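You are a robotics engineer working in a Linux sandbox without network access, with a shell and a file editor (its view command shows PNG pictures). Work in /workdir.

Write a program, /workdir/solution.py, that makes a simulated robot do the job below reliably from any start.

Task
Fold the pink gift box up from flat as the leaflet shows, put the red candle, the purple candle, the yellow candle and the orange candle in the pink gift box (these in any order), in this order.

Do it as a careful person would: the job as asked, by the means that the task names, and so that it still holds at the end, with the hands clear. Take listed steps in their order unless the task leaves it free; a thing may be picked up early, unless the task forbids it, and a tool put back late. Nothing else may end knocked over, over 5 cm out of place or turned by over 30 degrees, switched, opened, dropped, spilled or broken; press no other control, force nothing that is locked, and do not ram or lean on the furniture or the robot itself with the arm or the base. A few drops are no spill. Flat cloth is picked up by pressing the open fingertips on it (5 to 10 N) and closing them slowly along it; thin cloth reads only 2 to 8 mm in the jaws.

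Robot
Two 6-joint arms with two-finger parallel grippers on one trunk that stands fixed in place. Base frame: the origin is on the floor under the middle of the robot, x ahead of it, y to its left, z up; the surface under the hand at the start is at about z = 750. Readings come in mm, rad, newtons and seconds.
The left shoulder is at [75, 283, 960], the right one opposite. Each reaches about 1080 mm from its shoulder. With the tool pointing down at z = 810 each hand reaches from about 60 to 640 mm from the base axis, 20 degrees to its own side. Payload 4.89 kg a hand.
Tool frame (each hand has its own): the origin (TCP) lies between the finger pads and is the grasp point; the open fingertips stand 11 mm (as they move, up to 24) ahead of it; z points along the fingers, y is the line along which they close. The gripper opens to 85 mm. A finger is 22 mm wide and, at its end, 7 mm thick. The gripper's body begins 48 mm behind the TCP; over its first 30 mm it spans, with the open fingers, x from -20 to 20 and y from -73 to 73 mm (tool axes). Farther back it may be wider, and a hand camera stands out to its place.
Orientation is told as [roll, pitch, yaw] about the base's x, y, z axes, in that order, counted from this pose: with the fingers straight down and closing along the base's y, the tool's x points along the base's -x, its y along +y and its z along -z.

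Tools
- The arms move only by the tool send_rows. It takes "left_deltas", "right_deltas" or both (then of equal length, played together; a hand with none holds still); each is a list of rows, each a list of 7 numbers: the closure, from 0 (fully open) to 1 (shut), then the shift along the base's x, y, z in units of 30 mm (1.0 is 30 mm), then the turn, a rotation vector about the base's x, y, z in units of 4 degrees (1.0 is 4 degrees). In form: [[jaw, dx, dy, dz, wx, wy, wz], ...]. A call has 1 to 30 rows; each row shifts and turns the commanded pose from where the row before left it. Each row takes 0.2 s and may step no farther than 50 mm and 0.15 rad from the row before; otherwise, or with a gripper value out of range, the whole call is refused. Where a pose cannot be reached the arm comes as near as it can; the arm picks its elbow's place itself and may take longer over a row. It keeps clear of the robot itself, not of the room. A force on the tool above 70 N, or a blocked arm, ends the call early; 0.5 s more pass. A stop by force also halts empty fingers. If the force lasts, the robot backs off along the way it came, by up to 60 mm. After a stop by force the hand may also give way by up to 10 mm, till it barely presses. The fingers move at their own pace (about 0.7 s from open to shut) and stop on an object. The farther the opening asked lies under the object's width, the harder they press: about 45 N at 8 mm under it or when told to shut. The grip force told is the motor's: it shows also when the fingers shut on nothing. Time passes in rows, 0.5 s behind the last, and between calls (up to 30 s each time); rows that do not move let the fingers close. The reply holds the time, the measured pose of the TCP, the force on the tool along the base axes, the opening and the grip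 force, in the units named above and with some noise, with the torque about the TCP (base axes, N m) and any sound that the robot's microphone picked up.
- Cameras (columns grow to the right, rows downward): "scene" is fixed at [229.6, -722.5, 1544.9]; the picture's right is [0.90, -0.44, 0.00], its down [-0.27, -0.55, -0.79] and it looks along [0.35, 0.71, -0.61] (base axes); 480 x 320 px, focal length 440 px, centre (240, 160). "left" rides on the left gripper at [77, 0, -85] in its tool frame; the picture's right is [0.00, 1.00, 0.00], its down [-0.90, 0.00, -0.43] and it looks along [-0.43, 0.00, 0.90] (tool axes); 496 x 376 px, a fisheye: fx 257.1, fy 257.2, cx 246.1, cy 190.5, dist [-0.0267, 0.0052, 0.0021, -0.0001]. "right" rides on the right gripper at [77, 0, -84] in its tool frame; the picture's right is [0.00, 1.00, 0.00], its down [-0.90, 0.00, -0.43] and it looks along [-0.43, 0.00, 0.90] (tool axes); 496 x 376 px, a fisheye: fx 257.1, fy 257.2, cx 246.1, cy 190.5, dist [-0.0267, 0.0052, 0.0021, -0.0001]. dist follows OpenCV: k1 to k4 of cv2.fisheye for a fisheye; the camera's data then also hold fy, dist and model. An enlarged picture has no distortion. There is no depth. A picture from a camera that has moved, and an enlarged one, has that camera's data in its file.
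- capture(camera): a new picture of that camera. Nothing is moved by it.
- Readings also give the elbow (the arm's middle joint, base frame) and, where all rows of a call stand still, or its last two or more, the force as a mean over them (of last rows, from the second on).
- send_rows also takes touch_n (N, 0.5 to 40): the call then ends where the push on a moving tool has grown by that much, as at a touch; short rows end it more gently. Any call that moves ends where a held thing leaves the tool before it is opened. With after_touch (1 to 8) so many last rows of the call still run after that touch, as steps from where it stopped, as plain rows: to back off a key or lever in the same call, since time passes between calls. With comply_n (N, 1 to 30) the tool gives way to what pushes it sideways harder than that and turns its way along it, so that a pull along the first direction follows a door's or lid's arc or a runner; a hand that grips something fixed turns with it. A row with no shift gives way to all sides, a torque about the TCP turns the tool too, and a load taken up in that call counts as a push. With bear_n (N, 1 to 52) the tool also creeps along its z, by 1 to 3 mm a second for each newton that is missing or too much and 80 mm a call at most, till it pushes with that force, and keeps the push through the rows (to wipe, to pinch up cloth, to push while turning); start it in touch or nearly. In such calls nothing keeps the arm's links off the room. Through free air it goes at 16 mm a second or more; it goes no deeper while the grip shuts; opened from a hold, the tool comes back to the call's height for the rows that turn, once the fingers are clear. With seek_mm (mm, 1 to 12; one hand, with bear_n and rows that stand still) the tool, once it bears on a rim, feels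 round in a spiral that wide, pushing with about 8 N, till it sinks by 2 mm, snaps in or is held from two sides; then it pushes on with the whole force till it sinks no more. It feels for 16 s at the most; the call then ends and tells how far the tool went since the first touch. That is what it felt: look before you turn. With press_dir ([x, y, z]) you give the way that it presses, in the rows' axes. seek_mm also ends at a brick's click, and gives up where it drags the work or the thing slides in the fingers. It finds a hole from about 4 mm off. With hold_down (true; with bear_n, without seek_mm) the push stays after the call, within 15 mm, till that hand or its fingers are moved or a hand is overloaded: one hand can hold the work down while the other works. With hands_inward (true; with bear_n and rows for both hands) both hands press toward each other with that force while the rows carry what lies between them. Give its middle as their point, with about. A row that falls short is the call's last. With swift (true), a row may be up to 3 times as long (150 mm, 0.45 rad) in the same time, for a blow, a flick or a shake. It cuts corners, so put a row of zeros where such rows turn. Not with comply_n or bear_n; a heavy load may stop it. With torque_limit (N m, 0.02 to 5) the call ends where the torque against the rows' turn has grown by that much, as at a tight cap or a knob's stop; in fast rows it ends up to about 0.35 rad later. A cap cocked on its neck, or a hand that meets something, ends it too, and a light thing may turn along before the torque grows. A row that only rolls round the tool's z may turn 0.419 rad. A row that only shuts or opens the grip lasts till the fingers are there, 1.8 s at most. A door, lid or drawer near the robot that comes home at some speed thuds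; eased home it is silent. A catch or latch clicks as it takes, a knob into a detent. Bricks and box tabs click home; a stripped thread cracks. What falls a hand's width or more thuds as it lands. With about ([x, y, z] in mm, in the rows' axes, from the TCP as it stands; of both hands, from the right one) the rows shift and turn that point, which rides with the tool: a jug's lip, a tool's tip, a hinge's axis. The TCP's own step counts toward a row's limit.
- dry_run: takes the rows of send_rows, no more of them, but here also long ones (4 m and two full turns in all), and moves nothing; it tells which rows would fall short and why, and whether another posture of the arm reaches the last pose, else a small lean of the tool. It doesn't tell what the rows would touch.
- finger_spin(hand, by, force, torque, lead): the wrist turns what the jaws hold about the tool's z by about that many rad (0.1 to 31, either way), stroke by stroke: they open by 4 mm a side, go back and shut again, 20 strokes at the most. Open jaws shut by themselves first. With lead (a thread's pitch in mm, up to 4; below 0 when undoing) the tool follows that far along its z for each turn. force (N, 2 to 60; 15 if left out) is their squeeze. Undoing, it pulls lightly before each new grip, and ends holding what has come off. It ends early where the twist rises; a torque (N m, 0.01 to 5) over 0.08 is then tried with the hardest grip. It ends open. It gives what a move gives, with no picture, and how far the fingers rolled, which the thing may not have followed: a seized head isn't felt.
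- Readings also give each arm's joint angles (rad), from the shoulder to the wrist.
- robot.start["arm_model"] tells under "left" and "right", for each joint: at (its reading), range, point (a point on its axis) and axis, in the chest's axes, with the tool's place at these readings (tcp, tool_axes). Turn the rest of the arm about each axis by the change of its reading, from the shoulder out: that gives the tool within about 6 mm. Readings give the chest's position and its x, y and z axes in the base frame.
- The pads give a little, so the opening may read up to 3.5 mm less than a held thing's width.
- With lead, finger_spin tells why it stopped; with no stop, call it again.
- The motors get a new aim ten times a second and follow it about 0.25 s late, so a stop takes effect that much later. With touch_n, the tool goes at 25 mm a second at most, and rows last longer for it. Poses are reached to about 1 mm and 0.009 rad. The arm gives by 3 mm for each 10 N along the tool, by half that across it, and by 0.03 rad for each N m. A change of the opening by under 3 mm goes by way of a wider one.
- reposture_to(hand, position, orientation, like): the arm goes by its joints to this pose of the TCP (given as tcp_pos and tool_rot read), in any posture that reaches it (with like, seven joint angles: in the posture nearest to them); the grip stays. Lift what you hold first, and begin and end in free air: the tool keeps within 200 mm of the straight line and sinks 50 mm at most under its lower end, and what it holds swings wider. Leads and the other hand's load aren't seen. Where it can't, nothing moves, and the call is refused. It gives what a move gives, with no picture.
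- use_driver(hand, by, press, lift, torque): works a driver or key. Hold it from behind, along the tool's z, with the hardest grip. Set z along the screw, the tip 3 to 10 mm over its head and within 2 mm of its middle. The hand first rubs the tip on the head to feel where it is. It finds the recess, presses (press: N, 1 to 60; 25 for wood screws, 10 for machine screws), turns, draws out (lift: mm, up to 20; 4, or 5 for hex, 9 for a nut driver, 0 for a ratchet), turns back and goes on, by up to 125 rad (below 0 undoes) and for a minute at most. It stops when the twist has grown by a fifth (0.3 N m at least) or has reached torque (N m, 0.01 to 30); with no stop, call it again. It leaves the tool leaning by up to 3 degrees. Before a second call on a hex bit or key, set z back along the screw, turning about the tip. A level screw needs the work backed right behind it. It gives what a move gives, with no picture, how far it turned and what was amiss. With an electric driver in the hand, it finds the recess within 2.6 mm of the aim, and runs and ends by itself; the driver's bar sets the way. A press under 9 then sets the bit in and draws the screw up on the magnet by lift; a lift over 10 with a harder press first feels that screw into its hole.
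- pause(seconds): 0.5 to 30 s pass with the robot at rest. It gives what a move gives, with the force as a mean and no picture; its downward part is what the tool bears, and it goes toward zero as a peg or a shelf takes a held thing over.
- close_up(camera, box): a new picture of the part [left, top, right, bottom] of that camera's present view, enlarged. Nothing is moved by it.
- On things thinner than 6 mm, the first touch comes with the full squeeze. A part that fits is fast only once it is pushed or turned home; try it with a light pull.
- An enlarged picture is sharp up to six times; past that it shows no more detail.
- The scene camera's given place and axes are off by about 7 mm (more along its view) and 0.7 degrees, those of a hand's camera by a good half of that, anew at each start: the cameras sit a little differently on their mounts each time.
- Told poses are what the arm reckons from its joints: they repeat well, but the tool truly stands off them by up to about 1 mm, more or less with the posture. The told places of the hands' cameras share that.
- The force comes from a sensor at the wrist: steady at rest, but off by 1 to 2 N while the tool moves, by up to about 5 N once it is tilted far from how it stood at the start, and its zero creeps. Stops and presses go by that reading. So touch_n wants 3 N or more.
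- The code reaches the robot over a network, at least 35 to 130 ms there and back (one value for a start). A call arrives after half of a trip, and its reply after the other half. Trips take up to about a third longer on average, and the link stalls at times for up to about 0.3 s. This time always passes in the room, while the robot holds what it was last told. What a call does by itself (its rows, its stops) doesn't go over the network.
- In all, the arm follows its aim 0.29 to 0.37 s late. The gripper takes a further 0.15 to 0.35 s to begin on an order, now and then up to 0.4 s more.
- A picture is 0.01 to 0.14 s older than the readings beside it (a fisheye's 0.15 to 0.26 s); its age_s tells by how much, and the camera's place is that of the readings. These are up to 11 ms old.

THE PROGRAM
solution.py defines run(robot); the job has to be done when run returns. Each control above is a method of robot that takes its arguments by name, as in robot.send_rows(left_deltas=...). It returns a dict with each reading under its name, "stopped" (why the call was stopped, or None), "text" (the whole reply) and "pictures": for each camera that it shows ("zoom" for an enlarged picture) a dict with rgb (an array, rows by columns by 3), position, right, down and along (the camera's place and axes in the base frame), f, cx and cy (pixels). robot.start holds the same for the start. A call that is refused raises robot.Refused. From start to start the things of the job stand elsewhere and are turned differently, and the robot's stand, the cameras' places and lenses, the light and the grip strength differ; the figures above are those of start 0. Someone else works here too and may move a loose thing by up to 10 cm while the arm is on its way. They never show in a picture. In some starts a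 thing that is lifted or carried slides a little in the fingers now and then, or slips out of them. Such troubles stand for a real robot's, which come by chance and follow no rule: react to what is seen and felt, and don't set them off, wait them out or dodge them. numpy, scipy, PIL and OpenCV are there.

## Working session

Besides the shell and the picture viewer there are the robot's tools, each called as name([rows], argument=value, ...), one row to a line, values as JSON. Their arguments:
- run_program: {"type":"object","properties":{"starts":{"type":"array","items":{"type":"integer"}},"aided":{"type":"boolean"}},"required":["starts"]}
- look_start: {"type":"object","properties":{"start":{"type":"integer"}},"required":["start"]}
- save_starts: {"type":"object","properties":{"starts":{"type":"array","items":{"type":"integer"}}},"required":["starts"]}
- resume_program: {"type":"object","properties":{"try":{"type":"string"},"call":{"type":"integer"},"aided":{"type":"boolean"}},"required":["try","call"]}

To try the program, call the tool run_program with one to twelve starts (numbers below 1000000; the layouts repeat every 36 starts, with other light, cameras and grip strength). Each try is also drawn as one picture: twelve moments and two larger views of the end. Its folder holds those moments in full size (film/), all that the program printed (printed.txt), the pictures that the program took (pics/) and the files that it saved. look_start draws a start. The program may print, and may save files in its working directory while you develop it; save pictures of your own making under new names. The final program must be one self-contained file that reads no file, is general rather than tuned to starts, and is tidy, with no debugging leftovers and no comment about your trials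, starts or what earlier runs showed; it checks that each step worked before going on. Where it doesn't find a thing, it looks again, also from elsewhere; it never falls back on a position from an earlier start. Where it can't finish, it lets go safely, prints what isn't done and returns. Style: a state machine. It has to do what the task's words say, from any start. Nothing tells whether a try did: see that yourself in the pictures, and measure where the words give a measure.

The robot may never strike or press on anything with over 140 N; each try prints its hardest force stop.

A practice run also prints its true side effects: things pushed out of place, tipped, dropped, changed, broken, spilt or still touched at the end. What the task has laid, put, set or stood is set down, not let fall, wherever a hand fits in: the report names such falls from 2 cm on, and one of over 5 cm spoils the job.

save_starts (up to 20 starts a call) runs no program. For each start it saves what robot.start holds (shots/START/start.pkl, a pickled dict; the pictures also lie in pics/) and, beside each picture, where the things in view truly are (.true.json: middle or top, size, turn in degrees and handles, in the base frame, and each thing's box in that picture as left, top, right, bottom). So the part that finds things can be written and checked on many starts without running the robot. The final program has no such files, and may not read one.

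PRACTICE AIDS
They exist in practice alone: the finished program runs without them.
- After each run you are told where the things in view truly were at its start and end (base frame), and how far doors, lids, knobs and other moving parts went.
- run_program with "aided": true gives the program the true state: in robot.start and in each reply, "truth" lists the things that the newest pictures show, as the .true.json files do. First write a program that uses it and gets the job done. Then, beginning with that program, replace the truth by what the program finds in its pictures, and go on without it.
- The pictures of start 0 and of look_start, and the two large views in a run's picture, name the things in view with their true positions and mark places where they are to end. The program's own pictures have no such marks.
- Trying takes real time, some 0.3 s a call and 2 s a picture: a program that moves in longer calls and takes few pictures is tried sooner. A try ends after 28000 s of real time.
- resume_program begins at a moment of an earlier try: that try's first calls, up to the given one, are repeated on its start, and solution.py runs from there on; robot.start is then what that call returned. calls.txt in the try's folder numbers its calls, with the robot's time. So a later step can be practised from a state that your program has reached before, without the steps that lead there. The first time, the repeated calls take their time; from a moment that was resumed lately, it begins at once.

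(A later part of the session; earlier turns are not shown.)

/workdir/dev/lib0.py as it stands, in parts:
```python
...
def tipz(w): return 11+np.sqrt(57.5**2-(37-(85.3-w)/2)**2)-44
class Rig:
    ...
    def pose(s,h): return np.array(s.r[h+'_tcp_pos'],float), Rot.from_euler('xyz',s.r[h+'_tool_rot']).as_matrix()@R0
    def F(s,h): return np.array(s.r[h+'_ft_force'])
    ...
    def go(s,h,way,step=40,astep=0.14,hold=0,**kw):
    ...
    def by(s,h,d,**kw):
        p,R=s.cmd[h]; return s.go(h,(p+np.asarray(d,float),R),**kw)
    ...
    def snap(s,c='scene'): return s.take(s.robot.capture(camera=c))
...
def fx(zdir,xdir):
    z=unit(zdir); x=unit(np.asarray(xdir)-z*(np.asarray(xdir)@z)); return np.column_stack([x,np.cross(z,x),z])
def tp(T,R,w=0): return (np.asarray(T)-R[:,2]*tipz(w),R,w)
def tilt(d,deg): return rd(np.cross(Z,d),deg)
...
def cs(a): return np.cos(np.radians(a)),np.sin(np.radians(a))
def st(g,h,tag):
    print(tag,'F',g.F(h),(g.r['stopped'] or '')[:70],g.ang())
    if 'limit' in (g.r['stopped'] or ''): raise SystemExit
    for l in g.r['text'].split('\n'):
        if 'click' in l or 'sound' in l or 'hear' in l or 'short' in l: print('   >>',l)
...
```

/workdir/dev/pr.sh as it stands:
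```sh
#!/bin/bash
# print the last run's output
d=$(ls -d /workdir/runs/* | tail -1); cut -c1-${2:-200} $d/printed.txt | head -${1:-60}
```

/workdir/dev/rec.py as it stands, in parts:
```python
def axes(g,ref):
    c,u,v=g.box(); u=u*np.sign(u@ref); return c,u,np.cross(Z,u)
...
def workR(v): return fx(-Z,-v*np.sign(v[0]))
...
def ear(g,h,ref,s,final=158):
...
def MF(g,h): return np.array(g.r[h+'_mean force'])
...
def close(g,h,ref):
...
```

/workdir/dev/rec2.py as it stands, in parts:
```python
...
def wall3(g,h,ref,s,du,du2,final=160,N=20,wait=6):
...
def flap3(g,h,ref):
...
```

resume_program(try="031_start3", call=22, aided=true)

```text
start 3: the program ran to its end; ended at 61 s after 9 calls; force stops 1, the hardest at 70 N; side effects: gift box is still touched; picture: runs/032_start3/film.png
truly, at the start (base frame, mm): pink gift box middle [496.0, 197.0, 751.0], turned -110.0 degrees; red candle middle [525.0, 496.0, 769.0], turned -157.0 degrees; pink gift box inside top [500.0, 195.0, 753.0], turned -110.0 degrees; purple candle middle [725.0, 350.0, 769.0], turned 96.0 degrees; yellow candle middle [408.0, -153.0, 769.0], turned 86.0 degrees; orange candle middle [556.0, -116.0, 769.0], turned -178.0 degrees; pink gift box left front ear middle [451.0, 345.0, 751.0], turned to 0.0 degrees (shut 90.0, open 0.0); pink gift box left outer wall middle [538.0, 314.0, 751.0], turned to 0.0 degrees (shut 90.0, open 0.0); pink gift box left wall top middle [548.0, 342.0, 751.0], turned to 0.0 degrees (shut 90.0, open 0.0); pink gift box left inner wall middle [558.0, 370.0, 751.0], turned to 0.0 degrees (shut 90.0, open 0.0); pink gift box front wall middle [408.0, 228.0, 751.0], turned to 0.0 degrees (shut 90.0, open 0.0); pink gift box right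 back ear middle [541.0, 49.0, 751.0], turned to 0.0 degrees (shut 90.0, open 0.0); pink gift box right inner wall middle [434.0, 23.0, 751.0], turned to 0.0 degrees (shut 90.0, open 0.0); pink gift box right wall top middle [444.0, 51.0, 751.0], turned to 0.0 degrees (shut 90.0, open 0.0); pink gift box right outer wall middle [454.0, 79.0, 751.0], turned to 0.0 degrees (shut 90.0, open 0.0); pink gift box left back ear middle [624.0, 283.0, 751.0], turned to 0.0 degrees (shut 90.0, open 0.0)
truly, at the end (base frame, mm): pink gift box middle [499.0, 197.0, 751.0], turned -110.0 degrees; red candle middle [525.0, 496.0, 769.0], turned -157.0 degrees; pink gift box inside top [503.0, 196.0, 753.0], turned -110.0 degrees; purple candle middle [725.0, 350.0, 769.0], turned 96.0 degrees; yellow candle middle [408.0, -153.0, 769.0], turned 86.0 degrees; orange candle middle [556.0, -116.0, 769.0], turned -178.0 degrees; pink gift box front wall middle [412.0, 229.0, 752.0], turned to 1.0 degrees (shut 90.0, open 0.0); pink gift box right outer wall middle [457.0, 80.0, 752.0], turned to 0.6 degrees (shut 90.0, open 0.0); pink gift box back wall middle [563.0, 174.0, 778.0], turned to 87.9 degrees (shut 90.0, open 0.0); pink gift box right back ear middle [530.0, 55.0, 776.0], turned to -19.7 degrees (shut 90.0, open 0.0); pink gift box right wall top middle [447.0, 52.0, 752.0], turned to -0.0 degrees (shut 90.0, open 0.0); pink gift box right front ear middle [371.0, 111.0, 752.0], turned to 0.0 degrees (shut 90.0, open 0.0); pink gift box right inner wall middle [437.0, 24.0, 752.0], turned to -0.0 degrees (shut 90.0, open 0.0); pink gift box left front ear middle [456.0, 346.0, 752.0], turned to 0.2 degrees (shut 90.0, open 0.0); pink gift box left outer wall middle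 [542.0, 315.0, 752.0], turned to 0.4 degrees (shut 90.0, open 0.0); pink gift box left back ear middle [614.0, 286.0, 776.0], turned to -19.7 degrees (shut 90.0, open 0.0)
truly, parts that move: pink gift box left front ear turns from 90 (shut) to 0 (open) degrees: 0 at the start, 0 to 0.2 on the way, 0.2 at the end; pink gift box left outer wall turns from 90 (shut) to 0 (open) degrees: 0 at the start, 0 to 0.4 on the way, 0.4 at the end; pink gift box left wall top turns from 90 (shut) to 0 (open) degrees: 0 at the start, 0 to 0 on the way, -0 at the end; pink gift box left inner wall turns from 90 (shut) to 0 (open) degrees: 0 at the start, 0 to 0 on the way, 0 at the end; pink gift box front wall turns from 90 (shut) to 0 (open) degrees: 0 at the start, 0 to 1 on the way, 1 at the end; pink gift box right back ear turns from 90 (shut) to 0 (open) degrees: 0 at the start, -43 to 0 on the way, -19.7 at the end; pink gift box right inner wall turns from 90 (shut) to 0 (open) degrees: 0 at the start, 0 to 0 on the way, -0 at the end; pink gift box right wall top turns from 90 (shut) to 0 (open) degrees: 0 at the start, 0 to 0 on the way, -0 at the end
      t 47.3 L [-0.2  0.  -0.1] R [-6.2 -2.2 39.3] [478.4 150.5 774. ] 40 None
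      t 50.0 L [-0.3 -0.4  0.1] R [-6.2 -1.7 39.6] [478.4 150.5 774. ] 40 None
      t 51.2 L [-0.2 -0.2  0. ] R [-5.9 -1.4 39.2] [478.5 150.5 774. ] 40 None
      t 53.3 L [-0.5  0.1  0. ] R [-5.7 -2.1 39.6] [478.5 150.5 774. ] 40 None
      t 55.4 L [-0.2 -0.6  2. ] R [-5.5 -1.9 39.2] [478.6 150.5 774. ] 40 None
table -0.1 [-0.3 -0.1  2. ]
      t 57.6 L [-5.4 -0.8  3.6] R [-5.3 -1.8 38.7] [478.6 150.5 774. ] 40 None
  f 5.1 at 0.6 z -0.2 [-5.2  0.6  3.7]
      t 59.6 L [-18.7   7.1   9.9] R [-2.7 -2.4 38.4] [479.5 150.3 774. ] 40 None
  f 19.7 at 1.6 z 0.0 [-18.4   7.   10.2]
      t 60.6 L [-0.1 -0.5 -0.1] R [ 0.9 -1.   1.7] [481.1 149.2 775.6] None stopped in row 3 (right hand): the force on the tool passed its limit at 70 N (the readings are from after the stop); the commanded pose is now the measured one
top F [-0.1 -0.5 -0.1] stopped in row 3 (right hand): the force on the tool passed its limit  box [499.0, 197.0, 751.0] -110.0 t0 | bw=87.9 lbe=-19.7 rbe=-19.7
```

```bash
cd /workdir; dev/pr.sh 18 300
```

```text
      t 47.3 L [-0.2  0.  -0.1] R [-6.2 -2.2 39.3] [478.4 150.5 774. ] 40 None
      t 50.0 L [-0.3 -0.4  0.1] R [-6.2 -1.7 39.6] [478.4 150.5 774. ] 40 None
      t 51.2 L [-0.2 -0.2  0. ] R [-5.9 -1.4 39.2] [478.5 150.5 774. ] 40 None
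      t 53.3 L [-0.5  0.1  0. ] R [-5.7 -2.1 39.6] [478.5 150.5 774. ] 40 None
      t 55.4 L [-0.2 -0.6  2. ] R [-5.5 -1.9 39.2] [478.6 150.5 774. ] 40 None
table -0.1 [-0.3 -0.1  2. ]
      t 57.6 L [-5.4 -0.8  3.6] R [-5.3 -1.8 38.7] [478.6 150.5 774. ] 40 None
  f 5.1 at 0.6 z -0.2 [-5.2  0.6  3.7]
      t 59.6 L [-18.7   7.1   9.9] R [-2.7 -2.4 38.4] [479.5 150.3 774. ] 40 None
  f 19.7 at 1.6 z 0.0 [-18.4   7.   10.2]
      t 60.6 L [-0.1 -0.5 -0.1] R [ 0.9 -1.   1.7] [481.1 149.2 775.6] None stopped in row 3 (right hand): the force on the tool passed its limit at 70 N (the readings are from after the stop); the commanded pose is now the measured one
top F [-0.1 -0.5 -0.1] stopped in row 3 (right hand): the force on the tool passed its limit  box [499.0, 197.0, 751.0] -110.0 t0 | bw=87.9 lbe=-19.7 rbe=-19.7
```

```bash
cd /workdir; cat > dev/rec3.py <<'EOF'

def load(g,h,want,f0,tol=1.5,n=5,k=3.3):
    """step the aim until the force on the tool is `want`"""
    for i in range(n):
        e=want-(MF(g,h)-f0)
        if np.linalg.norm(e)<tol: break
        g.by(h,-e/k,step=2,hold=3)
    print('  load',h,i,MF(g,h)-f0,'want',want,g.pose(h)[0])
def holdP(g,H,T,d,x,leandeg,N=38):
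    R=tilt(d,leandeg)@fx(-Z,x)
    T=T+(2.8+max(7*cs(leandeg)[1],13*cs(leandeg)[1]-6*cs(leandeg)[0]))*Z
    g.go(H,tp(T+80*Z,R)); g.go(H,tp(T+4*Z,R),step=15,hold=3); g.hf0=MF(g,H)
    g.by(H,-7*Z,step=2,hold=3); load(g,H,N*Z,g.hf0,tol=3)
def brace(g,H,n,side,N=38): load(g,H,N*Z+side*n,g.hf0,tol=2.5)
def to_edge(g,h,E,n,R,hw,N):
    S=E-(hw+7)*n
    g.go(h,tp(S+80*Z,R)); g.go(h,[tp(S+6*Z,R)],step=20,hold=3); f0=MF(g,h); g.cmd[h]=(g.pose(h)[0],R)
    g.go(h,tp(S-1.2*Z,R),step=2,hold=3)
    for i in range(3):
        if MF(g,h)[2]-f0[2]>2: break
        g.by(h,-1.1*Z,hold=3)
    z0=g.pose(h)[0][2]; print('table %.1f'%(z0-774.2),MF(g,h)-f0)
    g.by(h,8.5*n+Z*((MF(g,h)-f0)[2]-2.5)/3.3,step=2,hold=3)
    load(g,h,-N*n+2*Z,f0,tol=1+N/12,k=3.1); print('  at %.1f z %.1f'%((g.pose(h)[0]-E)@n+hw,g.pose(h)[0][2]-z0))
def nudge(g,h,ref,s,du=60):
    c,u,v=axes(g,ref); n=-s*v; o=c-66.5*n+du*u; R=workR(v)
    g.go(h,tp(o-30*n+100*Z,R)); g.go(h,[tp(o-30*n+35*Z,R),tp(o-6*n+35*Z,R)],step=10,hold=3); st(g,h,'nudge')
    g.go(h,[tp(o-25*n+35*Z,R),tp(o-25*n+100*Z,R)],step=20); st(g,h,'nudged')
EOF
cat > dev/e17.py <<'EOF'
def run(robot):
    g=Rig(robot); h='left'; H='right'; ref=np.array([0,1.,0]); c,u,v=axes(g,ref)
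    s=np.sign(v[0])
    holdP(g,H,c-40*u,-u,-s*v,27); g.snap('right'); brace(g,H,-s*v,9)
    wall3(g,h,ref,s,-10,50,final=156,N=19); print(g.F(H)-g.hf0)
    g.snap('right')
    g.by(h,40*Z)
    g.go(h,tp(c+70*u-s*120*v+130*Z,workR(v))); brace(g,H,s*v,9)
    wall3(g,h,ref,-s,-10,50,final=156,N=19); print(g.F(H)-g.hf0); brace(g,H,v,0)
    g.snap('right')
    g.go(h,tp(c+120*u+120*Z,workR(v))); g.snap('left')
    ear(g,h,ref,s,150); ear(g,h,ref,-s,150)
    nudge(g,h,ref,-s); nudge(g,h,ref,s)
    g.snap('right'); g.snap('left')
    flap3(g,h,ref); close(g,h,ref)
EOF
cat dev/lib0.py dev/rec.py dev/rec2.py dev/rec3.py dev/e17.py > solution.py
```

```text
(no output)
```

run_program(starts=[3], aided=true)

```text
start 3: the program crashed; ended at 59 s after 29 calls; force stops 0; side effects: gift box is still touched; picture: runs/033_start3/film.png
truly, at the start (base frame, mm): pink gift box middle [496.0, 197.0, 751.0], turned -110.0 degrees; red candle middle [525.0, 496.0, 769.0], turned -157.0 degrees; pink gift box inside top [500.0, 195.0, 753.0], turned -110.0 degrees; purple candle middle [725.0, 350.0, 769.0], turned 96.0 degrees; yellow candle middle [408.0, -153.0, 769.0], turned 86.0 degrees; orange candle middle [556.0, -116.0, 769.0], turned -178.0 degrees; pink gift box left front ear middle [451.0, 345.0, 751.0], turned to 0.0 degrees (shut 90.0, open 0.0); pink gift box left outer wall middle [538.0, 314.0, 751.0], turned to 0.0 degrees (shut 90.0, open 0.0); pink gift box left wall top middle [548.0, 342.0, 751.0], turned to 0.0 degrees (shut 90.0, open 0.0); pink gift box left inner wall middle [558.0, 370.0, 751.0], turned to 0.0 degrees (shut 90.0, open 0.0); pink gift box front wall middle [408.0, 228.0, 751.0], turned to 0.0 degrees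 (shut 90.0, open 0.0); pink gift box right back ear middle [541.0, 49.0, 751.0], turned to 0.0 degrees (shut 90.0, open 0.0); pink gift box right inner wall middle [434.0, 23.0, 751.0], turned to 0.0 degrees (shut 90.0, open 0.0); pink gift box right wall top middle [444.0, 51.0, 751.0], turned to 0.0 degrees (shut 90.0, open 0.0); pink gift box right outer wall middle [454.0, 79.0, 751.0], turned to 0.0 degrees (shut 90.0, open 0.0); pink gift box left back ear middle [624.0, 283.0, 751.0], turned to 0.0 degrees (shut 90.0, open 0.0)
truly, at the end (base frame, mm): pink gift box middle [496.0, 197.0, 751.0], turned -109.0 degrees; red candle middle [525.0, 496.0, 769.0], turned -157.0 degrees; pink gift box inside top [500.0, 195.0, 753.0], turned -109.0 degrees; purple candle middle [725.0, 350.0, 769.0], turned 96.0 degrees; yellow candle middle [408.0, -153.0, 769.0], turned 86.0 degrees; orange candle middle [556.0, -116.0, 769.0], turned -178.0 degrees; pink gift box right outer wall middle [455.0, 79.0, 751.0], turned to 0.1 degrees (shut 90.0, open 0.0); pink gift box back wall middle [561.0, 174.0, 778.0], turned to 86.1 degrees (shut 90.0, open 0.0); pink gift box right back ear middle [526.0, 55.0, 776.0], turned to -12.3 degrees (shut 90.0, open 0.0); pink gift box right wall top middle [445.0, 50.0, 752.0], turned to -0.0 degrees (shut 90.0, open 0.0); pink gift box front wall middle [408.0, 227.0, 751.0], turned to 0.0 degrees (shut 90.0, open 0.0); pink gift box right front ear middle [369.0, 109.0, 752.0], turned to 0.0 degrees (shut 90.0, open 0.0); pink gift box right inner wall middle [436.0, 23.0, 752.0], turned to -0.0 degrees (shut 90.0, open 0.0); pink gift box left front ear middle [451.0, 344.0, 752.0], turned to 0.0 degrees (shut 90.0, open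 0.0); pink gift box left outer wall middle [538.0, 315.0, 752.0], turned to 0.0 degrees (shut 90.0, open 0.0); pink gift box left back ear middle [608.0, 289.0, 776.0], turned to -12.3 degrees (shut 90.0, open 0.0)
truly, parts that move: pink gift box left front ear turns from 90 (shut) to 0 (open) degrees: 0 at the start, 0 to 0 on the way, 0 at the end; pink gift box left outer wall turns from 90 (shut) to 0 (open) degrees: 0 at the start, 0 to 0 on the way, 0 at the end; pink gift box left wall top turns from 90 (shut) to 0 (open) degrees: 0 at the start, 0 to 0 on the way, -0 at the end; pink gift box left inner wall turns from 90 (shut) to 0 (open) degrees: 0 at the start, 0 to 0 on the way, 0 at the end; pink gift box front wall turns from 90 (shut) to 0 (open) degrees: 0 at the start, 0 to 0 on the way, 0 at the end; pink gift box right back ear turns from 90 (shut) to 0 (open) degrees: 0 at the start, -27.9 to 0 on the way, -12.3 at the end; pink gift box right inner wall turns from 90 (shut) to 0 (open) degrees: 0 at the start, 0 to 0 on the way, -0 at the end; pink gift box right wall top turns from 90 (shut) to 0 (open) degrees: 0 at the start, 0 to 0 on the way, -0 at the end
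  load right 4 [ 0.3  1.4 35.5] want [ 0.  0. 38.] [478.2 148.8 774. ]
  load right 2 [-7.7  2.7 38.7] want [-8.5  3.1 38. ] [478.4 148.7 773.9]
table 0.1 [0.3 0.3 3.9]
  load left 1 [17.1 -7.5  0.2] want [17.9 -6.5  2. ] [614.5 143.2 774.9]
  at 1.1 z 0.6
top F [13.3 -5.3  6.1]  box [496.0, 197.0, 751.0] -109.0 t0 | bw=42.8
free F [-0.4  0.3 -0.4]  box [496.0, 197.0, 751.0] -109.0 t0 | bw=17.9
second F [ 3.5 -0.4  0.8]  box [496.0, 197.0, 751.0] -109.0 t0 | bw=88.6
over F [ 6.1 -5.5 12.1]  box [496.0, 197.0, 751.0] -109.0 t0 | bw=144.5 lbe=-21.2 rbe=-21.2
wait F [ 5.1 -4.4  9.9]  box [496.0, 197.0, 751.0] -109.0 t0 | bw=146.7 lbe=-27.9 rbe=-27.9
done F [ 0.1 -0.2  0. ]  box [496.0, 197.0, 751.0] -109.0 t0 | bw=86.1 lbe=-12.3 rbe=-12.3
[-5.9  2.8 37.9]
Traceback (most recent call last):
  File "solution.py", line 317, in run
    g.go(h,tp(c+70*u-s*120*v+130*Z,workR(v))); brace(g,H,s*v,9)
                                               ~~~~~^^^^^^^^^^^
  File "solution.py", line 295, in brace
    def brace(g,H,n,side,N=38): load(g,H,N*Z+side*n,g.hf0,tol=2.5)
                                ~~~~^^^^^^^^^^^^^^^^^^^^^^^^^^^^^^
  File "solution.py", line 286, in load
    e=want-(MF(g,h)-f0)
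            ~~^^^^^
  File "solution.py", line 169, in MF
    def MF(g,h): return np.array(g.r[h+'_mean force'])
                                 ~~~^^^^^^^^^^^^^^^^^
KeyError: 'right_mean force'
```

```bash
cd /workdir; dev/pr.sh 56 170 | sed 's/box \[.*t0 |//'
```

```text
  load right 4 [ 0.3  1.4 35.5] want [ 0.  0. 38.] [478.2 148.8 774. ]
  load right 2 [-7.7  2.7 38.7] want [-8.5  3.1 38. ] [478.4 148.7 773.9]
table 0.1 [0.3 0.3 3.9]
  load left 1 [17.1 -7.5  0.2] want [17.9 -6.5  2. ] [614.5 143.2 774.9]
  at 1.1 z 0.6
top F [13.3 -5.3  6.1]   bw=42.8
free F [-0.4  0.3 -0.4]   bw=17.9
second F [ 3.5 -0.4  0.8]   bw=88.6
over F [ 6.1 -5.5 12.1]   bw=144.5 lbe=-21.2 rbe=-21.2
wait F [ 5.1 -4.4  9.9]   bw=146.7 lbe=-27.9 rbe=-27.9
done F [ 0.1 -0.2  0. ]   bw=86.1 lbe=-12.3 rbe=-12.3
[-5.9  2.8 37.9]
Traceback (most recent call last):
  File "solution.py", line 317, in run
    g.go(h,tp(c+70*u-s*120*v+130*Z,workR(v))); brace(g,H,s*v,9)
                                               ~~~~~^^^^^^^^^^^
  File "solution.py", line 295, in brace
    def brace(g,H,n,side,N=38): load(g,H,N*Z+side*n,g.hf0,tol=2.5)
                                ~~~~^^^^^^^^^^^^^^^^^^^^^^^^^^^^^^
  File "solution.py", line 286, in load
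    e=want-(MF(g,h)-f0)
            ~~^^^^^
  File "solution.py", line 169, in MF
    def MF(g,h): return np.array(g.r[h+'_mean force'])
                                 ~~~^^^^^^^^^^^^^^^^^
KeyError: 'right_mean force'
```

```bash
cd /workdir; cat >> dev/rec3.py <<'EOF'
def MF(g,h): return np.array(g.r.get(h+'_mean force',g.r[h+'_ft_force']))
EOF
cat > dev/e18.py <<'EOF'
def run(robot):
    g=Rig(robot); g.jaw={'left':1,'right':1}; g.snap('right'); h='left'; H='right'; ref=np.array([0,1.,0]); c,u,v=axes(g,ref)
    s=np.sign(v[0]); g.hf0=g.F(H)-np.array([-5.9,2.8,37.9]); print(g.hf0)
    brace(g,H,s*v,9)
    wall3(g,h,ref,-s,-10,50,final=156,N=19); print(g.F(H)-g.hf0); brace(g,H,v,0)
    g.snap('right')
    g.go(h,tp(c+120*u+120*Z,workR(v))); g.snap('left')
    ear(g,h,ref,s,150); ear(g,h,ref,-s,150)
    nudge(g,h,ref,-s); nudge(g,h,ref,s)
    g.snap('right'); g.snap('left')
    flap3(g,h,ref); close(g,h,ref)
EOF
cat dev/lib0.py dev/rec.py dev/rec2.py dev/rec3.py dev/e18.py > solution.py
```

```text
(no output)
```

resume_program(try="033_start3", call=29, aided=true)

```text
start 3: the program ran to its end; ended at 218 s after 89 calls; force stops 0; side effects: gift box is still touched; picture: runs/034_start3/film.png
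truly, at the start (base frame, mm): pink gift box middle [496.0, 197.0, 751.0], turned -110.0 degrees; red candle middle [525.0, 496.0, 769.0], turned -157.0 degrees; pink gift box inside top [500.0, 195.0, 753.0], turned -110.0 degrees; purple candle middle [725.0, 350.0, 769.0], turned 96.0 degrees; yellow candle middle [408.0, -153.0, 769.0], turned 86.0 degrees; orange candle middle [556.0, -116.0, 769.0], turned -178.0 degrees; pink gift box left front ear middle [451.0, 345.0, 751.0], turned to 0.0 degrees (shut 90.0, open 0.0); pink gift box left outer wall middle [538.0, 314.0, 751.0], turned to 0.0 degrees (shut 90.0, open 0.0); pink gift box left wall top middle [548.0, 342.0, 751.0], turned to 0.0 degrees (shut 90.0, open 0.0); pink gift box left inner wall middle [558.0, 370.0, 751.0], turned to 0.0 degrees (shut 90.0, open 0.0); pink gift box front wall middle [408.0, 228.0, 751.0], turned to 0.0 degrees (shut 90.0, open 0.0); pink gift box right back ear middle [541.0, 49.0, 751.0], turned to 0.0 degrees (shut 90.0, open 0.0); pink gift box right inner wall middle [434.0, 23.0, 751.0], turned to 0.0 degrees (shut 90.0, open 0.0); pink gift box right wall top middle [444.0, 51.0, 751.0], turned to 0.0 degrees (shut 90.0, open 0.0); pink gift box right outer wall middle [454.0, 79.0, 751.0], turned to 0.0 degrees (shut 90.0, open 0.0); pink gift box left back ear middle [624.0, 283.0, 751.0], turned to 0.0 degrees (shut 90.0, open 0.0)
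truly, at the end (base frame, mm): pink gift box middle [498.0, 202.0, 751.0], turned -109.0 degrees; red candle middle [525.0, 496.0, 769.0], turned -157.0 degrees; pink gift box inside top [502.0, 201.0, 753.0], turned -109.0 degrees; purple candle middle [725.0, 350.0, 769.0], turned 96.0 degrees; yellow candle middle [408.0, -153.0, 769.0], turned 86.0 degrees; orange candle middle [556.0, -116.0, 769.0], turned -178.0 degrees; pink gift box left inner wall middle [533.0, 304.0, 813.0], turned to 43.5 degrees (shut 90.0, open 0.0); pink gift box right outer wall middle [457.0, 84.0, 752.0], turned to 1.0 degrees (shut 90.0, open 0.0); pink gift box left wall top middle [541.0, 326.0, 796.0], turned to 54.3 degrees (shut 90.0, open 0.0); pink gift box front wall middle [433.0, 224.0, 778.0], turned to 86.5 degrees (shut 90.0, open 0.0); pink gift box back wall middle [562.0, 180.0, 778.0], turned to 86.0 degrees (shut 90.0, open 0.0); pink gift box left front ear middle [493.0, 307.0, 779.0], turned to 84.5 degrees (shut 90.0, open 0.0); pink gift box left back ear middle [567.0, 282.0, 779.0], turned to 83.9 degrees (shut 90.0, open 0.0); pink gift box left outer wall middle [535.0, 311.0, 772.0], turned to 50.4 degrees (shut 90.0, open 0.0); pink gift box right wall top middle [447.0, 56.0, 752.0], turned to -0.0 degrees (shut 90.0, open 0.0); pink gift box right back ear middle [528.0, 61.0, 776.0], turned to -12.2 degrees (shut 90.0, open 0.0)
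truly, parts that move: pink gift box left front ear turns from 90 (shut) to 0 (open) degrees: 0 at the start, -45.2 to 143.9 on the way, 84.5 at the end; pink gift box left outer wall turns from 90 (shut) to 0 (open) degrees: 0 at the start, 0 to 90.5 on the way, 50.4 at the end; pink gift box left wall top turns from 90 (shut) to 0 (open) degrees: 0 at the start, 0 to 97.6 on the way, 54.3 at the end; pink gift box left inner wall turns from 90 (shut) to 0 (open) degrees: 0 at the start, 0 to 78.7 on the way, 43.5 at the end; pink gift box front wall turns from 90 (shut) to 0 (open) degrees: 0 at the start, 0 to 150.9 on the way, 86.5 at the end; pink gift box right back ear turns from 90 (shut) to 0 (open) degrees: 0 at the start, -27.9 to 0 on the way, -12.2 at the end; pink gift box right inner wall turns from 90 (shut) to 0 (open) degrees: 0 at the start, 0 to 0 on the way, -0 at the end; pink gift box right wall top turns from 90 (shut) to 0 (open) degrees: 0 at the start, 0 to 0 on the way, -0 at the end
0. ]  box [495.0, 197.0, 751.0] -109.0 t0 | bw=86.3 fw=88.5 lbe=83.4 lfe=84.4 liw=38.1 low=39.5 lwt=16.9 rbe=-12.2 rfe=-21.9
turned F [0.1 2.  0.7]  box [495.0, 197.0, 751.0] -109.0 t0 | bw=86.3 fw=88 lbe=83.4 lfe=84.5 liw=33.1 low=43.3 lwt=13.9 rbe=-12.2 rfe=-21.9
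opened F [ 1.4  0.8 -0.7]  box [495.0, 197.0, 751.0] -109.0 t0 | bw=86.2 fw=87.6 lbe=83.5 lfe=84.5? liw=30 low=46.4 lwt=12.3 rbe=-12.2 rfe=-21.9
up F [0.5 0.9 3.9]  box [495.0, 197.0, 751.0] -109.0 t0 | bw=84.5 fw=86.5 lbe=90.1 lfe=90 liw=39.2 low=90.5 lwt=19 rbe=-12.2 rfe=-21.9
flat F [0.2 0.3 3.9]  box [495.0, 197.0, 751.0] -109.0 t0 | bw=84.5 fw=86.5 lbe=90 lfe=90 liw=47.1 low=90.5 lwt=53.1 rbe=-12.2 rfe=-21.9
d36 F [ 0.  -0.6  2.8]  box [495.0, 197.0, 751.0] -109.0 t0 | bw=84.6 fw=86.5 lbe=89.3 lfe=89.3 liw=41.5 low=87.8 lwt=90.5 rbe=-12.2 rfe=-21.9
      STOP t 207.6 stopped in row 7 (left hand): the held thing left the tool; the commanded pose is now the measured one
d18 F [-0.2  0.5 -1.1] stopped in row 7 (left hand): the held thing left the tool; the comman box [495.0, 197.0, 752.0] -109.0 t0 | bw=86.1 fw=86.5 lbe=89.4 lfe=89.4 liw=55 low=88.6 lwt=97.5 rbe=-12.2 rfe=-21.9
w20 F [0.7 1.1 2. ]  box [496.0, 199.0, 751.0] -109.0 t0 | bw=86.1 fw=86.5 lbe=89.5 lfe=89.5 liw=61.5 low=89.1 lwt=97.6 rbe=-12.2 rfe=-21.9?
 t=209.5 [525.6 283.4 793.5] err [1.  0.5 1.2] F [0.7 1.1 2. ] w 22.4 g 8.2 
w16 F [-0.1  1.   3. ]  box [496.0, 199.0, 751.0] -109.0 t0 | bw=86.1 fw=86.5 lbe=89.5 lfe=89.5 liw=66.3 low=88.8 lwt=94.5 rbe=-12.2 rfe=-21.9?
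 t=211.3 [525.7 284.4 793.7] err [0.7 0.2 1.2] F [-0.1  1.   3. ] w 21.2 g 16.9 
w12 F [-1.  -0.1  3.2]  box [496.0, 199.0, 751.0] -109.0 t0 | bw=86.1 fw=86.5 lbe=89.4 lfe=89.5 liw=74.6 low=88.8 lwt=88.7 rbe=-12.2 rfe=-21.9?
 t=212.6 [525.8 285.4 794.3] err [ 0.3 -0.1  1.8] F [-1.  -0.1  3.2] w 19.6 g 25.2 
w8 F [-0.7 -3.7  4.2]  box [496.0, 199.0, 751.0] -109.0 t0 | bw=86.1 fw=86.5 lbe=89.4 lfe=89.5 liw=77.9 low=88.7 lwt=86.5 rbe=-12.2 rfe=-21.9?
 t=213.8 [526.  285.9 794.3] err [ 0.1 -0.8  1.8] F [-0.7 -3.7  4.2] w 19.2 g 23.6 
end F [ 0.2 -0.7 -0.6]  box [498.0, 202.0, 751.0] -109.0 t0 | bw=86 fw=86.5 lbe=83.9 lfe=84.5 liw=43.5 low=50.4 lwt=54.3 rbe=-12.2 rfe=-21.9?
clock: 218.0
left_tcp_pos: [526.3, 287.0, 862.5]
left_tool_rot: [0.002, 0.0, -0.33]
left_ft_force: [0.2, -0.7, -0.6]
left_moment: [0.1, 0.03, 0.0]
left_gripper_width: 23.6
left_grasp_force: 0.1
left_joint angles: [-0.002, 0.199, 0.0, 2.138, 2.337, 1.573, -0.332]
left_elbow: [143.9, 412.9, 1377.0]
ri
```

```bash
cd /workdir; dev/pr.sh 56 190 | sed 's/box \[.*t0 |//'
```

```text
[-0.4 -1.  -0.9]
  load right 3 [ 9.1 -1.3 37.5] want [ 8.5 -2.9 38. ] [478.6 148.4 774. ]
table -0.6 [-0.6  1.5  2.7]
  load left 4 [-18.6   4.4   1.4] want [-18.    6.2   2. ] [370.  229.5 774.1]
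  at 1.2 z 0.5
top F [-20.3   4.5  11.7]   bw=86 fw=42.3 lbe=-12.3 rbe=-12.3
free F [ 0.4 -0.2 -0.7]   bw=86 fw=17.6 lbe=-12.3 rbe=-12.3
second F [-4.2  0.4  0.9]   bw=86 fw=88.6 lbe=-12.3 rbe=-12.3
over F [-11.9   5.6  12.9]   bw=86 fw=147.7 lbe=-12.3? lfe=-29.6 rbe=-12.3 rfe=-29.6
wait F [-7.6  4.   6.8]   bw=86 fw=150.9 lbe=-12.3? lfe=-45.2 rbe=-12.3 rfe=-45.2
done F [ 0.  -0.3 -1.1]   bw=86 fw=88.4 lbe=-12.3? lfe=-22 rbe=-12.3 rfe=-22
[ 7.1 -3.3 38.4]
  load right 2 [-0.8 -1.4 38.3] want [ 0.  0. 38.] [478.1 148.2 774. ]
ear-8 F [ 0.4 -0.2 -0.6]   bw=86.6 fw=88.4 lbe=-4.1 lfe=-22? rbe=-12.3 rfe=-22
ear28 F [ 1.1  0.2 -1.4]   bw=91.6 fw=88.4 lbe=22.5 lfe=-22? rbe=-12.3 rfe=-22
ear64 F [ 1.3  0.5 -1.3]   bw=92.2 fw=88.4 lbe=61.4 lfe=-22? rbe=-12.3 rfe=-22
ear100 F [0.7 0.9 0.2]   bw=91.5 fw=88.4 lbe=93.2 lfe=-22? rbe=-12.3 rfe=-22
earover F [-0.7  1.   0.1]   bw=83.1 fw=88.4 lbe=142.9 lfe=-22 rbe=-12.3 rfe=-22
wait F [-0.5  1.   0.2]   bw=82.7 fw=88.4 lbe=142.7 lfe=-22 rbe=-12.3 rfe=-22
eardone F [-0.9  0.2 -1.1]   bw=81.2 fw=88.4 lbe=83.5 lfe=-22? rbe=-12.3 rfe=-22
ear-8 F [-0.8  0.1 -0.2]   bw=81.2 fw=89.1 lbe=83.5? lfe=-7 rbe=-12.3 rfe=-22
ear28 F [-0.7  0.4 -0.6]   bw=81.2 fw=92.1 lbe=83.5? lfe=23.8 rbe=-12.3 rfe=-21.9
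ear64 F [-0.5  0.4  0.2]   bw=81.2 fw=92.2 lbe=83.5 lfe=62.2 rbe=-12.3? rfe=-21.9
ear100 F [0.3 1.1 0.1]   bw=81.2 fw=91.8 lbe=83.5 lfe=92.5 rbe=-12.3? rfe=-21.9
earover F [ 1.  -0.1 -0.2]   bw=81.2 fw=85.4 lbe=83.5 lfe=143.9 rbe=-12.3 rfe=-21.9
wait F [ 0.5  0.2 -0.2]   bw=81.2 fw=85.2 lbe=83.5 lfe=143.9 rbe=-12.2 rfe=-21.9
eardone F [-0.5  0.3 -0.9]   bw=81.2 fw=83.4 lbe=83.5 lfe=84.5 rbe=-12.2 rfe=-21.9
nudge F [-9.7  7.1  1.4]   bw=81.2 fw=92.1 lbe=83.5 lfe=84.5 rbe=-12.2 rfe=-21.9
nudged F [-0.1  0.1 -0.1]   bw=81.2 fw=88.7 lbe=83.5 lfe=84.5 rbe=-12.2 rfe=-21.9
nudge F [ 9.3 -1.7  0.5]   bw=92.1 fw=88.7 lbe=83.5 lfe=84.5 rbe=-12.2 rfe=-21.9
nudged F [ 0.2  0.4 -0.8]   bw=86.3 fw=88.7 lbe=83.5 lfe=84.4 rbe=-12.2 rfe=-21.9
table -0.1 [-1.2 -0.6  2.7]
  load left 2 [2.7 7.  0.8] want [2.6 7.6 2. ] [566.7 405.4 774.3]
  at 0.1 z 0.2
f48 F [0.9 4.4 1.2]   bw=86.3 fw=88.7 lbe=83.4 lfe=84.4? liw=34.4 lwt=16.3 rbe=-12.2 rfe=-21.9
free F [ 0.5 -0.7 -0.7]   bw=86.3 fw=88.6 lbe=83.4? lfe=84.4? liw=14.5 lwt=3.4 rbe=-12.2 rfe=-21.9
curl F [1.2 3.6 0.8]   bw=86.3 fw=88.6 lbe=83.4 lfe=84.4? liw=40 low=2 lwt=16.5 rbe=-12.2 rfe=-21.9
rot36 F [0.6 2.6 0. ]   bw=86.3 fw=88.5 lbe=83.4 lfe=84.4 liw=38.1 low=39.5 lwt=16.9 rbe=-12.2 rfe=-21.9
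turned F [0.1 2.  0.7]   bw=86.3 fw=88 lbe=83.4 lfe=84.5 liw=33.1 low=43.3 lwt=13.9 rbe=-12.2 rfe=-21.9
opened F [ 1.4  0.8 -0.7]   bw=86.2 fw=87.6 lbe=83.5 lfe=84.5? liw=30 low=46.4 lwt=12.3 rbe=-12.2 rfe=-21.9
up F [0.5 0.9 3.9]   bw=84.5 fw=86.5 lbe=90.1 lfe=90 liw=39.2 low=90.5 lwt=19 rbe=-12.2 rfe=-21.9
flat F [0.2 0.3 3.9]   bw=84.5 fw=86.5 lbe=90 lfe=90 liw=47.1 low=90.5 lwt=53.1 rbe=-12.2 rfe=-21.9
d36 F [ 0.  -0.6  2.8]   bw=84.6 fw=86.5 lbe=89.3 lfe=89.3 liw=41.5 low=87.8 lwt=90.5 rbe=-12.2 rfe=-21.9
      STOP t 207.6 stopped in row 7 (left hand): the held thing left the tool; the commanded pose is now the measured one
d18 F [-0.2  0.5 -1.1] stopped in row 7 (left hand): the held thing left the tool; the comman  bw=86.1 fw=86.5 lbe=89.4 lfe=89.4 liw=55 low=88.6 lwt=97.5
w20 F [0.7 1.1 2. ]   bw=86.1 fw=86.5 lbe=89.5 lfe=89.5 liw=61.5 low=89.1 lwt=97.6 rbe=-12.2 rfe=-21.9?
 t=209.5 [525.6 283.4 793.5] err [1.  0.5 1.2] F [0.7 1.1 2. ] w 22.4 g 8.2 
w16 F [-0.1  1.   3. ]   bw=86.1 fw=86.5 lbe=89.5 lfe=89.5 liw=66.3 low=88.8 lwt=94.5 rbe=-12.2 rfe=-21.9?
 t=211.3 [525.7 284.4 793.7] err [0.7 0.2 1.2] F [-0.1  1.   3. ] w 21.2 g 16.9 
w12 F [-1.  -0.1  3.2]   bw=86.1 fw=86.5 lbe=89.4 lfe=89.5 liw=74.6 low=88.8 lwt=88.7 rbe=-12.2 rfe=-21.9?
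 t=212.6 [525.8 285.4 794.3] err [ 0.3 -0.1  1.8] F [-1.  -0.1  3.2] w 19.6 g 25.2 
w8 F [-0.7 -3.7  4.2]   bw=86.1 fw=86.5 lbe=89.4 lfe=89.5 liw=77.9 low=88.7 lwt=86.5 rbe=-12.2 rfe=-21.9?
 t=213.8 [526.  285.9 794.3] err [ 0.1 -0.8  1.8] F [-0.7 -3.7  4.2] w 19.2 g 23.6 
end F [ 0.2 -0.7 -0.6]   bw=86 fw=86.5 lbe=83.9 lfe=84.5 liw=43.5 low=50.4 lwt=54.3 rbe=-12.2 rfe=-21.9?
clock: 218.0
left_tcp_pos: [526.3, 287.0, 862.5]
```

```bash
cd /workdir; tail -22 runs/034_start3/calls.txt | tr '\n' ';'; ls runs/034_start3/pics/*.png | tail -8; python3 - <<'EOF'
from PIL import Image
import glob
fs=sorted(glob.glob('/workdir/runs/034_start3/pics/*right.png'))[-5:]
W=Image.new('RGB',(5*360,720))
for i,f in enumerate(fs):
    W.paste(Image.open(f).crop((340,60,460,300)).resize((360,720),Image.LANCZOS),(360*i,0))
W.save('/tmp/a.png')
EOF
```

```text
97 185.6 s send_rows;98 188.1 s send_rows;99 190.5 s send_rows;100 194.2 s send_rows;101 196.8 s send_rows;102 196.9 s capture;103 201.3 s send_rows;104 201.4 s capture;105 203.4 s send_rows;106 203.5 s capture;107 205.6 s send_rows;108 205.6 s capture;109 207.6 s send_rows;110 207.6 s capture;111 209.5 s send_rows;112 211.3 s send_rows;113 212.6 s send_rows;114 213.8 s send_rows;115 216.3 s send_rows;116 218.0 s send_rows;117 218.0 s capture;118 218.1 s capture;runs/034_start3/pics/110_left.png
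runs/034_start3/pics/129_right.png
runs/034_start3/pics/132_right.png
runs/034_start3/pics/134_right.png
runs/034_start3/pics/136_right.png
runs/034_start3/pics/138_right.png
runs/034_start3/pics/146_right.png
runs/034_start3/pics/147_left.png
```

View /tmp/a.png

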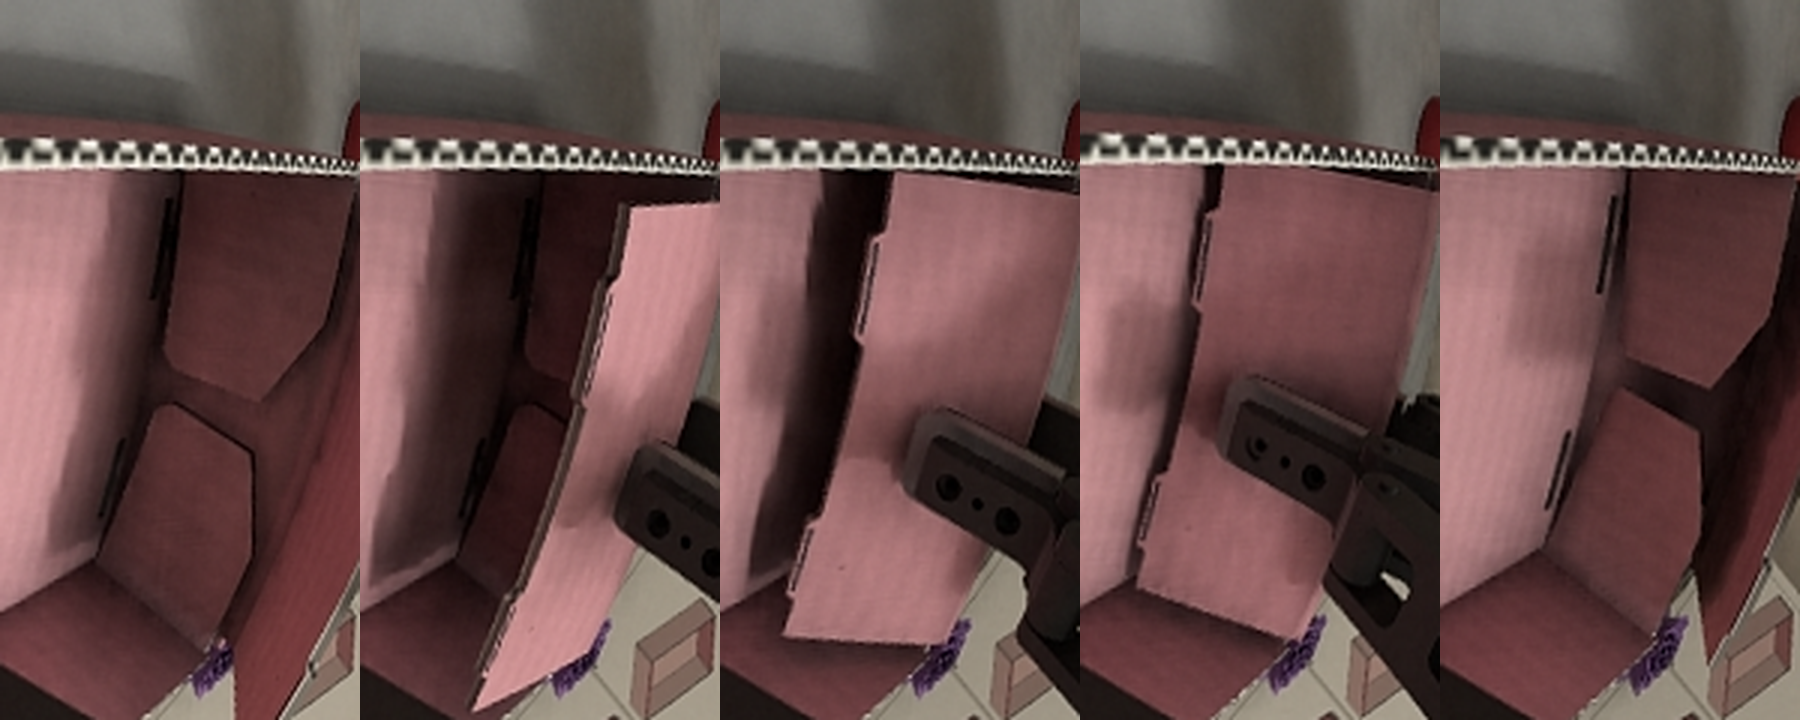

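```bash
cd /workdir; cat > dev/e19.py <<'EOF'
def run(robot):
    g=Rig(robot); g.jaw={'left':1-32/85,'right':1}; g.snap('right'); h='left'; H='right'; ref=np.array([0,1.,0]); c,u,v=axes(g,ref)
    o=c+98.3*u; R2=workR(v); print(g.r.get('text')[:100])
    Q=lambda x,z,w:tp(o+(x+w/2)*u+z*Z,R2,w)
    def go(tag,way,**k):
        for i in range(3):
            r=g.go(h,way,**k)
            if not r['stopped']: break
            way=way[-1:]
        st(g,h,tag); p,R=g.pose(h); w=g.r['left_gripper_width']; print('     pad x %.1f tip z %.1f w %.1f grip %.1f'%((p-o)@u-w/2,p[2]-750-tipz(w),w,g.r['left_grasp_force']),g.F(H))
    go('a',[Q(-28,24,34),Q(-28,14,33)],step=3)
    go('b',[Q(-27,5,31)],step=3,hold=2); g.snap('right')
    for w in (24,18,12,6,0):
        go('w%d'%w,[tp(o+(2-max(w,10)/2)*u+5*Z,R2,max(w,10))[:2]+(w,)],hold=3,step=2)
    g.snap('right')
    g.go(h,Q(-3.4-12,6,24),hold=2); g.by(h,80*Z,step=15); st(g,h,'end'); g.snap('right'); g.snap('left')
EOF
cat dev/lib0.py dev/rec.py dev/rec2.py dev/rec3.py dev/e19.py > solution.py
```

```text
(no output)
```

resume_program(try="034_start3", call=108, aided=true)

```text
start 3: the program ran to its end; ended at 225 s after 15 calls; force stops 0; side effects: gift box is still touched; picture: runs/035_start3/film.png
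truly, at the start (base frame, mm): pink gift box middle [496.0, 197.0, 751.0], turned -110.0 degrees; red candle middle [525.0, 496.0, 769.0], turned -157.0 degrees; pink gift box inside top [500.0, 195.0, 753.0], turned -110.0 degrees; purple candle middle [725.0, 350.0, 769.0], turned 96.0 degrees; yellow candle middle [408.0, -153.0, 769.0], turned 86.0 degrees; orange candle middle [556.0, -116.0, 769.0], turned -178.0 degrees; pink gift box left front ear middle [451.0, 345.0, 751.0], turned to 0.0 degrees (shut 90.0, open 0.0); pink gift box left outer wall middle [538.0, 314.0, 751.0], turned to 0.0 degrees (shut 90.0, open 0.0); pink gift box left wall top middle [548.0, 342.0, 751.0], turned to 0.0 degrees (shut 90.0, open 0.0); pink gift box left inner wall middle [558.0, 370.0, 751.0], turned to 0.0 degrees (shut 90.0, open 0.0); pink gift box front wall middle [408.0, 228.0, 751.0], turned to 0.0 degrees (shut 90.0, open 0.0); pink gift box right back ear middle [541.0, 49.0, 751.0], turned to 0.0 degrees (shut 90.0, open 0.0); pink gift box right inner wall middle [434.0, 23.0, 751.0], turned to 0.0 degrees (shut 90.0, open 0.0); pink gift box right wall top middle [444.0, 51.0, 751.0], turned to 0.0 degrees (shut 90.0, open 0.0); pink gift box right outer wall middle [454.0, 79.0, 751.0], turned to 0.0 degrees (shut 90.0, open 0.0); pink gift box left back ear middle [624.0, 283.0, 751.0], turned to 0.0 degrees (shut 90.0, open 0.0)
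truly, at the end (base frame, mm): pink gift box middle [495.0, 196.0, 751.0], turned -109.0 degrees; red candle middle [525.0, 496.0, 769.0], turned -157.0 degrees; pink gift box inside top [499.0, 195.0, 753.0], turned -109.0 degrees; purple candle middle [725.0, 350.0, 769.0], turned 96.0 degrees; yellow candle middle [408.0, -153.0, 769.0], turned 86.0 degrees; orange candle middle [556.0, -116.0, 769.0], turned -178.0 degrees; pink gift box left wall top middle [526.0, 286.0, 805.0], turned to 75.6 degrees (shut 90.0, open 0.0); pink gift box right outer wall middle [454.0, 78.0, 752.0], turned to 0.6 degrees (shut 90.0, open 0.0); pink gift box left inner wall middle [525.0, 282.0, 780.0], turned to 103.4 degrees (shut 90.0, open 0.0); pink gift box left outer wall middle [527.0, 289.0, 778.0], turned to 89.6 degrees (shut 90.0, open 0.0); pink gift box front wall middle [431.0, 218.0, 778.0], turned to 86.5 degrees (shut 90.0, open 0.0); pink gift box back wall middle [560.0, 174.0, 778.0], turned to 85.9 degrees (shut 90.0, open 0.0); pink gift box left back ear middle [563.0, 273.0, 779.0], turned to 89.6 degrees (shut 90.0, open 0.0); pink gift box left front ear middle [490.0, 299.0, 779.0], turned to 89.6 degrees (shut 90.0, open 0.0); pink gift box right back ear middle [525.0, 55.0, 776.0], turned to -12.2 degrees (shut 90.0, open 0.0); pink gift box right front ear middle [381.0, 106.0, 776.0], turned to -21.9 degrees (shut 90.0, open 0.0)
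truly, parts that move: pink gift box left front ear turns from 90 (shut) to 0 (open) degrees: 0 at the start, -45.2 to 143.9 on the way, 89.6 at the end; pink gift box left outer wall turns from 90 (shut) to 0 (open) degrees: 0 at the start, 0 to 90.5 on the way, 89.6 at the end; pink gift box left wall top turns from 90 (shut) to 0 (open) degrees: 0 at the start, 0 to 97.8 on the way, 75.6 at the end; pink gift box left inner wall turns from 90 (shut) to 0 (open) degrees: 0 at the start, 0 to 109.4 on the way, 103.4 at the end; pink gift box front wall turns from 90 (shut) to 0 (open) degrees: 0 at the start, 0 to 150.9 on the way, 86.5 at the end; pink gift box right back ear turns from 90 (shut) to 0 (open) degrees: 0 at the start, -12.3 to 0 on the way, -12.2 at the end; pink gift box right inner wall turns from 90 (shut) to 0 (open) degrees: 0 at the start, 0 to 0 on the way, -0 at the end; pink gift box right wall top turns from 90 (shut) to 0 (open) degrees: 0 at the start, 0 to 0 on the way, -0 at the end
taken
a F [-0.8 -1.3  2. ]  box [495.0, 197.0, 751.0] -109.0 t0 | bw=85.9 fw=86.5 lbe=89.6 lfe=89.4 liw=54.2 low=88.7 lwt=97.8 rbe=-12.2 rfe=-21.9
     pad x -27.6 tip z 14.8 w 33.2 grip 1.2 [-1.2 -1.5 36.3]
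b F [ 0.1 -2.6 -0.4]  box [495.0, 197.0, 751.0] -109.0 t0 | bw=86 fw=86.5 lbe=89.4 lfe=89.5 liw=59.4 low=88.8 lwt=97.8 rbe=-12.2 rfe=-21.9
     pad x -26.8 tip z 4.6 w 31.6 grip 0.6 [-1.4 -1.7 36.6]
w24 F [-0.7 -4.5 -0.1]  box [495.0, 197.0, 751.0] -109.0 t0 | bw=86 fw=86.5 lbe=89.5 lfe=89.5 liw=65.9 low=88.8 lwt=94.7 rbe=-12.2 rfe=-21.9
     pad x -23.9 tip z 3.8 w 26.4 grip 6.6 [-1.5 -1.3 36.5]
      STOP t 214.0 stopped in row 5 (left hand): the held thing left the tool; the commanded pose is now the measured one
w18 F [-0.1  0.8 -0.4]  box [495.0, 197.0, 751.0] -109.0 t0 | bw=86 fw=86.5 lbe=89.6 lfe=89.6 liw=106.6 low=89.6 lwt=69.9 rbe=-12.2 rfe=-21.9
     pad x -16.1 tip z 5.5 w 18.0 grip 0.5 [-0.8 -2.4  2.6]
w12 F [-0.6 -0.2 -0.4]  box [495.0, 196.0, 751.0] -109.0 t0 | bw=86 fw=86.5 lbe=89.6 lfe=89.6 liw=106.6 low=89.6 lwt=69.8 rbe=-12.2 rfe=-21.9
     pad x -10.6 tip z 5.3 w 12.4 grip 1.1 [-0.6 -2.1  2.7]
w6 F [0.4 0.5 0.4]  box [495.0, 196.0, 751.0] -109.0 t0 | bw=86 fw=86.5 lbe=89.6 lfe=89.6 liw=109.4 low=90 lwt=70.8 rbe=-12.2 rfe=-21.9
     pad x -8.0 tip z 5.3 w 9.2 grip 16.9 [-0.8 -1.9  3.1]
w0 F [-0.4  1.  -0.4]  box [495.0, 196.0, 751.0] -109.0 t0 | bw=85.9 fw=86.5 lbe=89.6 lfe=89.6 liw=109.3 low=90 lwt=70.9 rbe=-12.2 rfe=-21.9
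     pad x -8.0 tip z 5.3 w 9.2 grip 17.3 [-0.9 -2.1  3. ]
end F [-0.7 -0.5 -0.5]  box [495.0, 196.0, 751.0] -109.0 t0 | bw=85.9 fw=86.5 lbe=89.6 lfe=89.6 liw=103.4 low=89.6 lwt=75.6 rbe=-12.2 rfe=-21.9
```

```bash
cd /workdir; dev/pr.sh 8 190 | sed 's/box \[.*t0 |//'
```

```text
taken
a F [-0.8 -1.3  2. ]   bw=85.9 fw=86.5 lbe=89.6 lfe=89.4 liw=54.2 low=88.7 lwt=97.8 rbe=-12.2 rfe=-21.9
     pad x -27.6 tip z 14.8 w 33.2 grip 1.2 [-1.2 -1.5 36.3]
b F [ 0.1 -2.6 -0.4]   bw=86 fw=86.5 lbe=89.4 lfe=89.5 liw=59.4 low=88.8 lwt=97.8 rbe=-12.2 rfe=-21.9
     pad x -26.8 tip z 4.6 w 31.6 grip 0.6 [-1.4 -1.7 36.6]
w24 F [-0.7 -4.5 -0.1]   bw=86 fw=86.5 lbe=89.5 lfe=89.5 liw=65.9 low=88.8 lwt=94.7 rbe=-12.2 rfe=-21.9
     pad x -23.9 tip z 3.8 w 26.4 grip 6.6 [-1.5 -1.3 36.5]
      STOP t 214.0 stopped in row 5 (left hand): the held thing left the tool; the commanded pose is now the measured one
```

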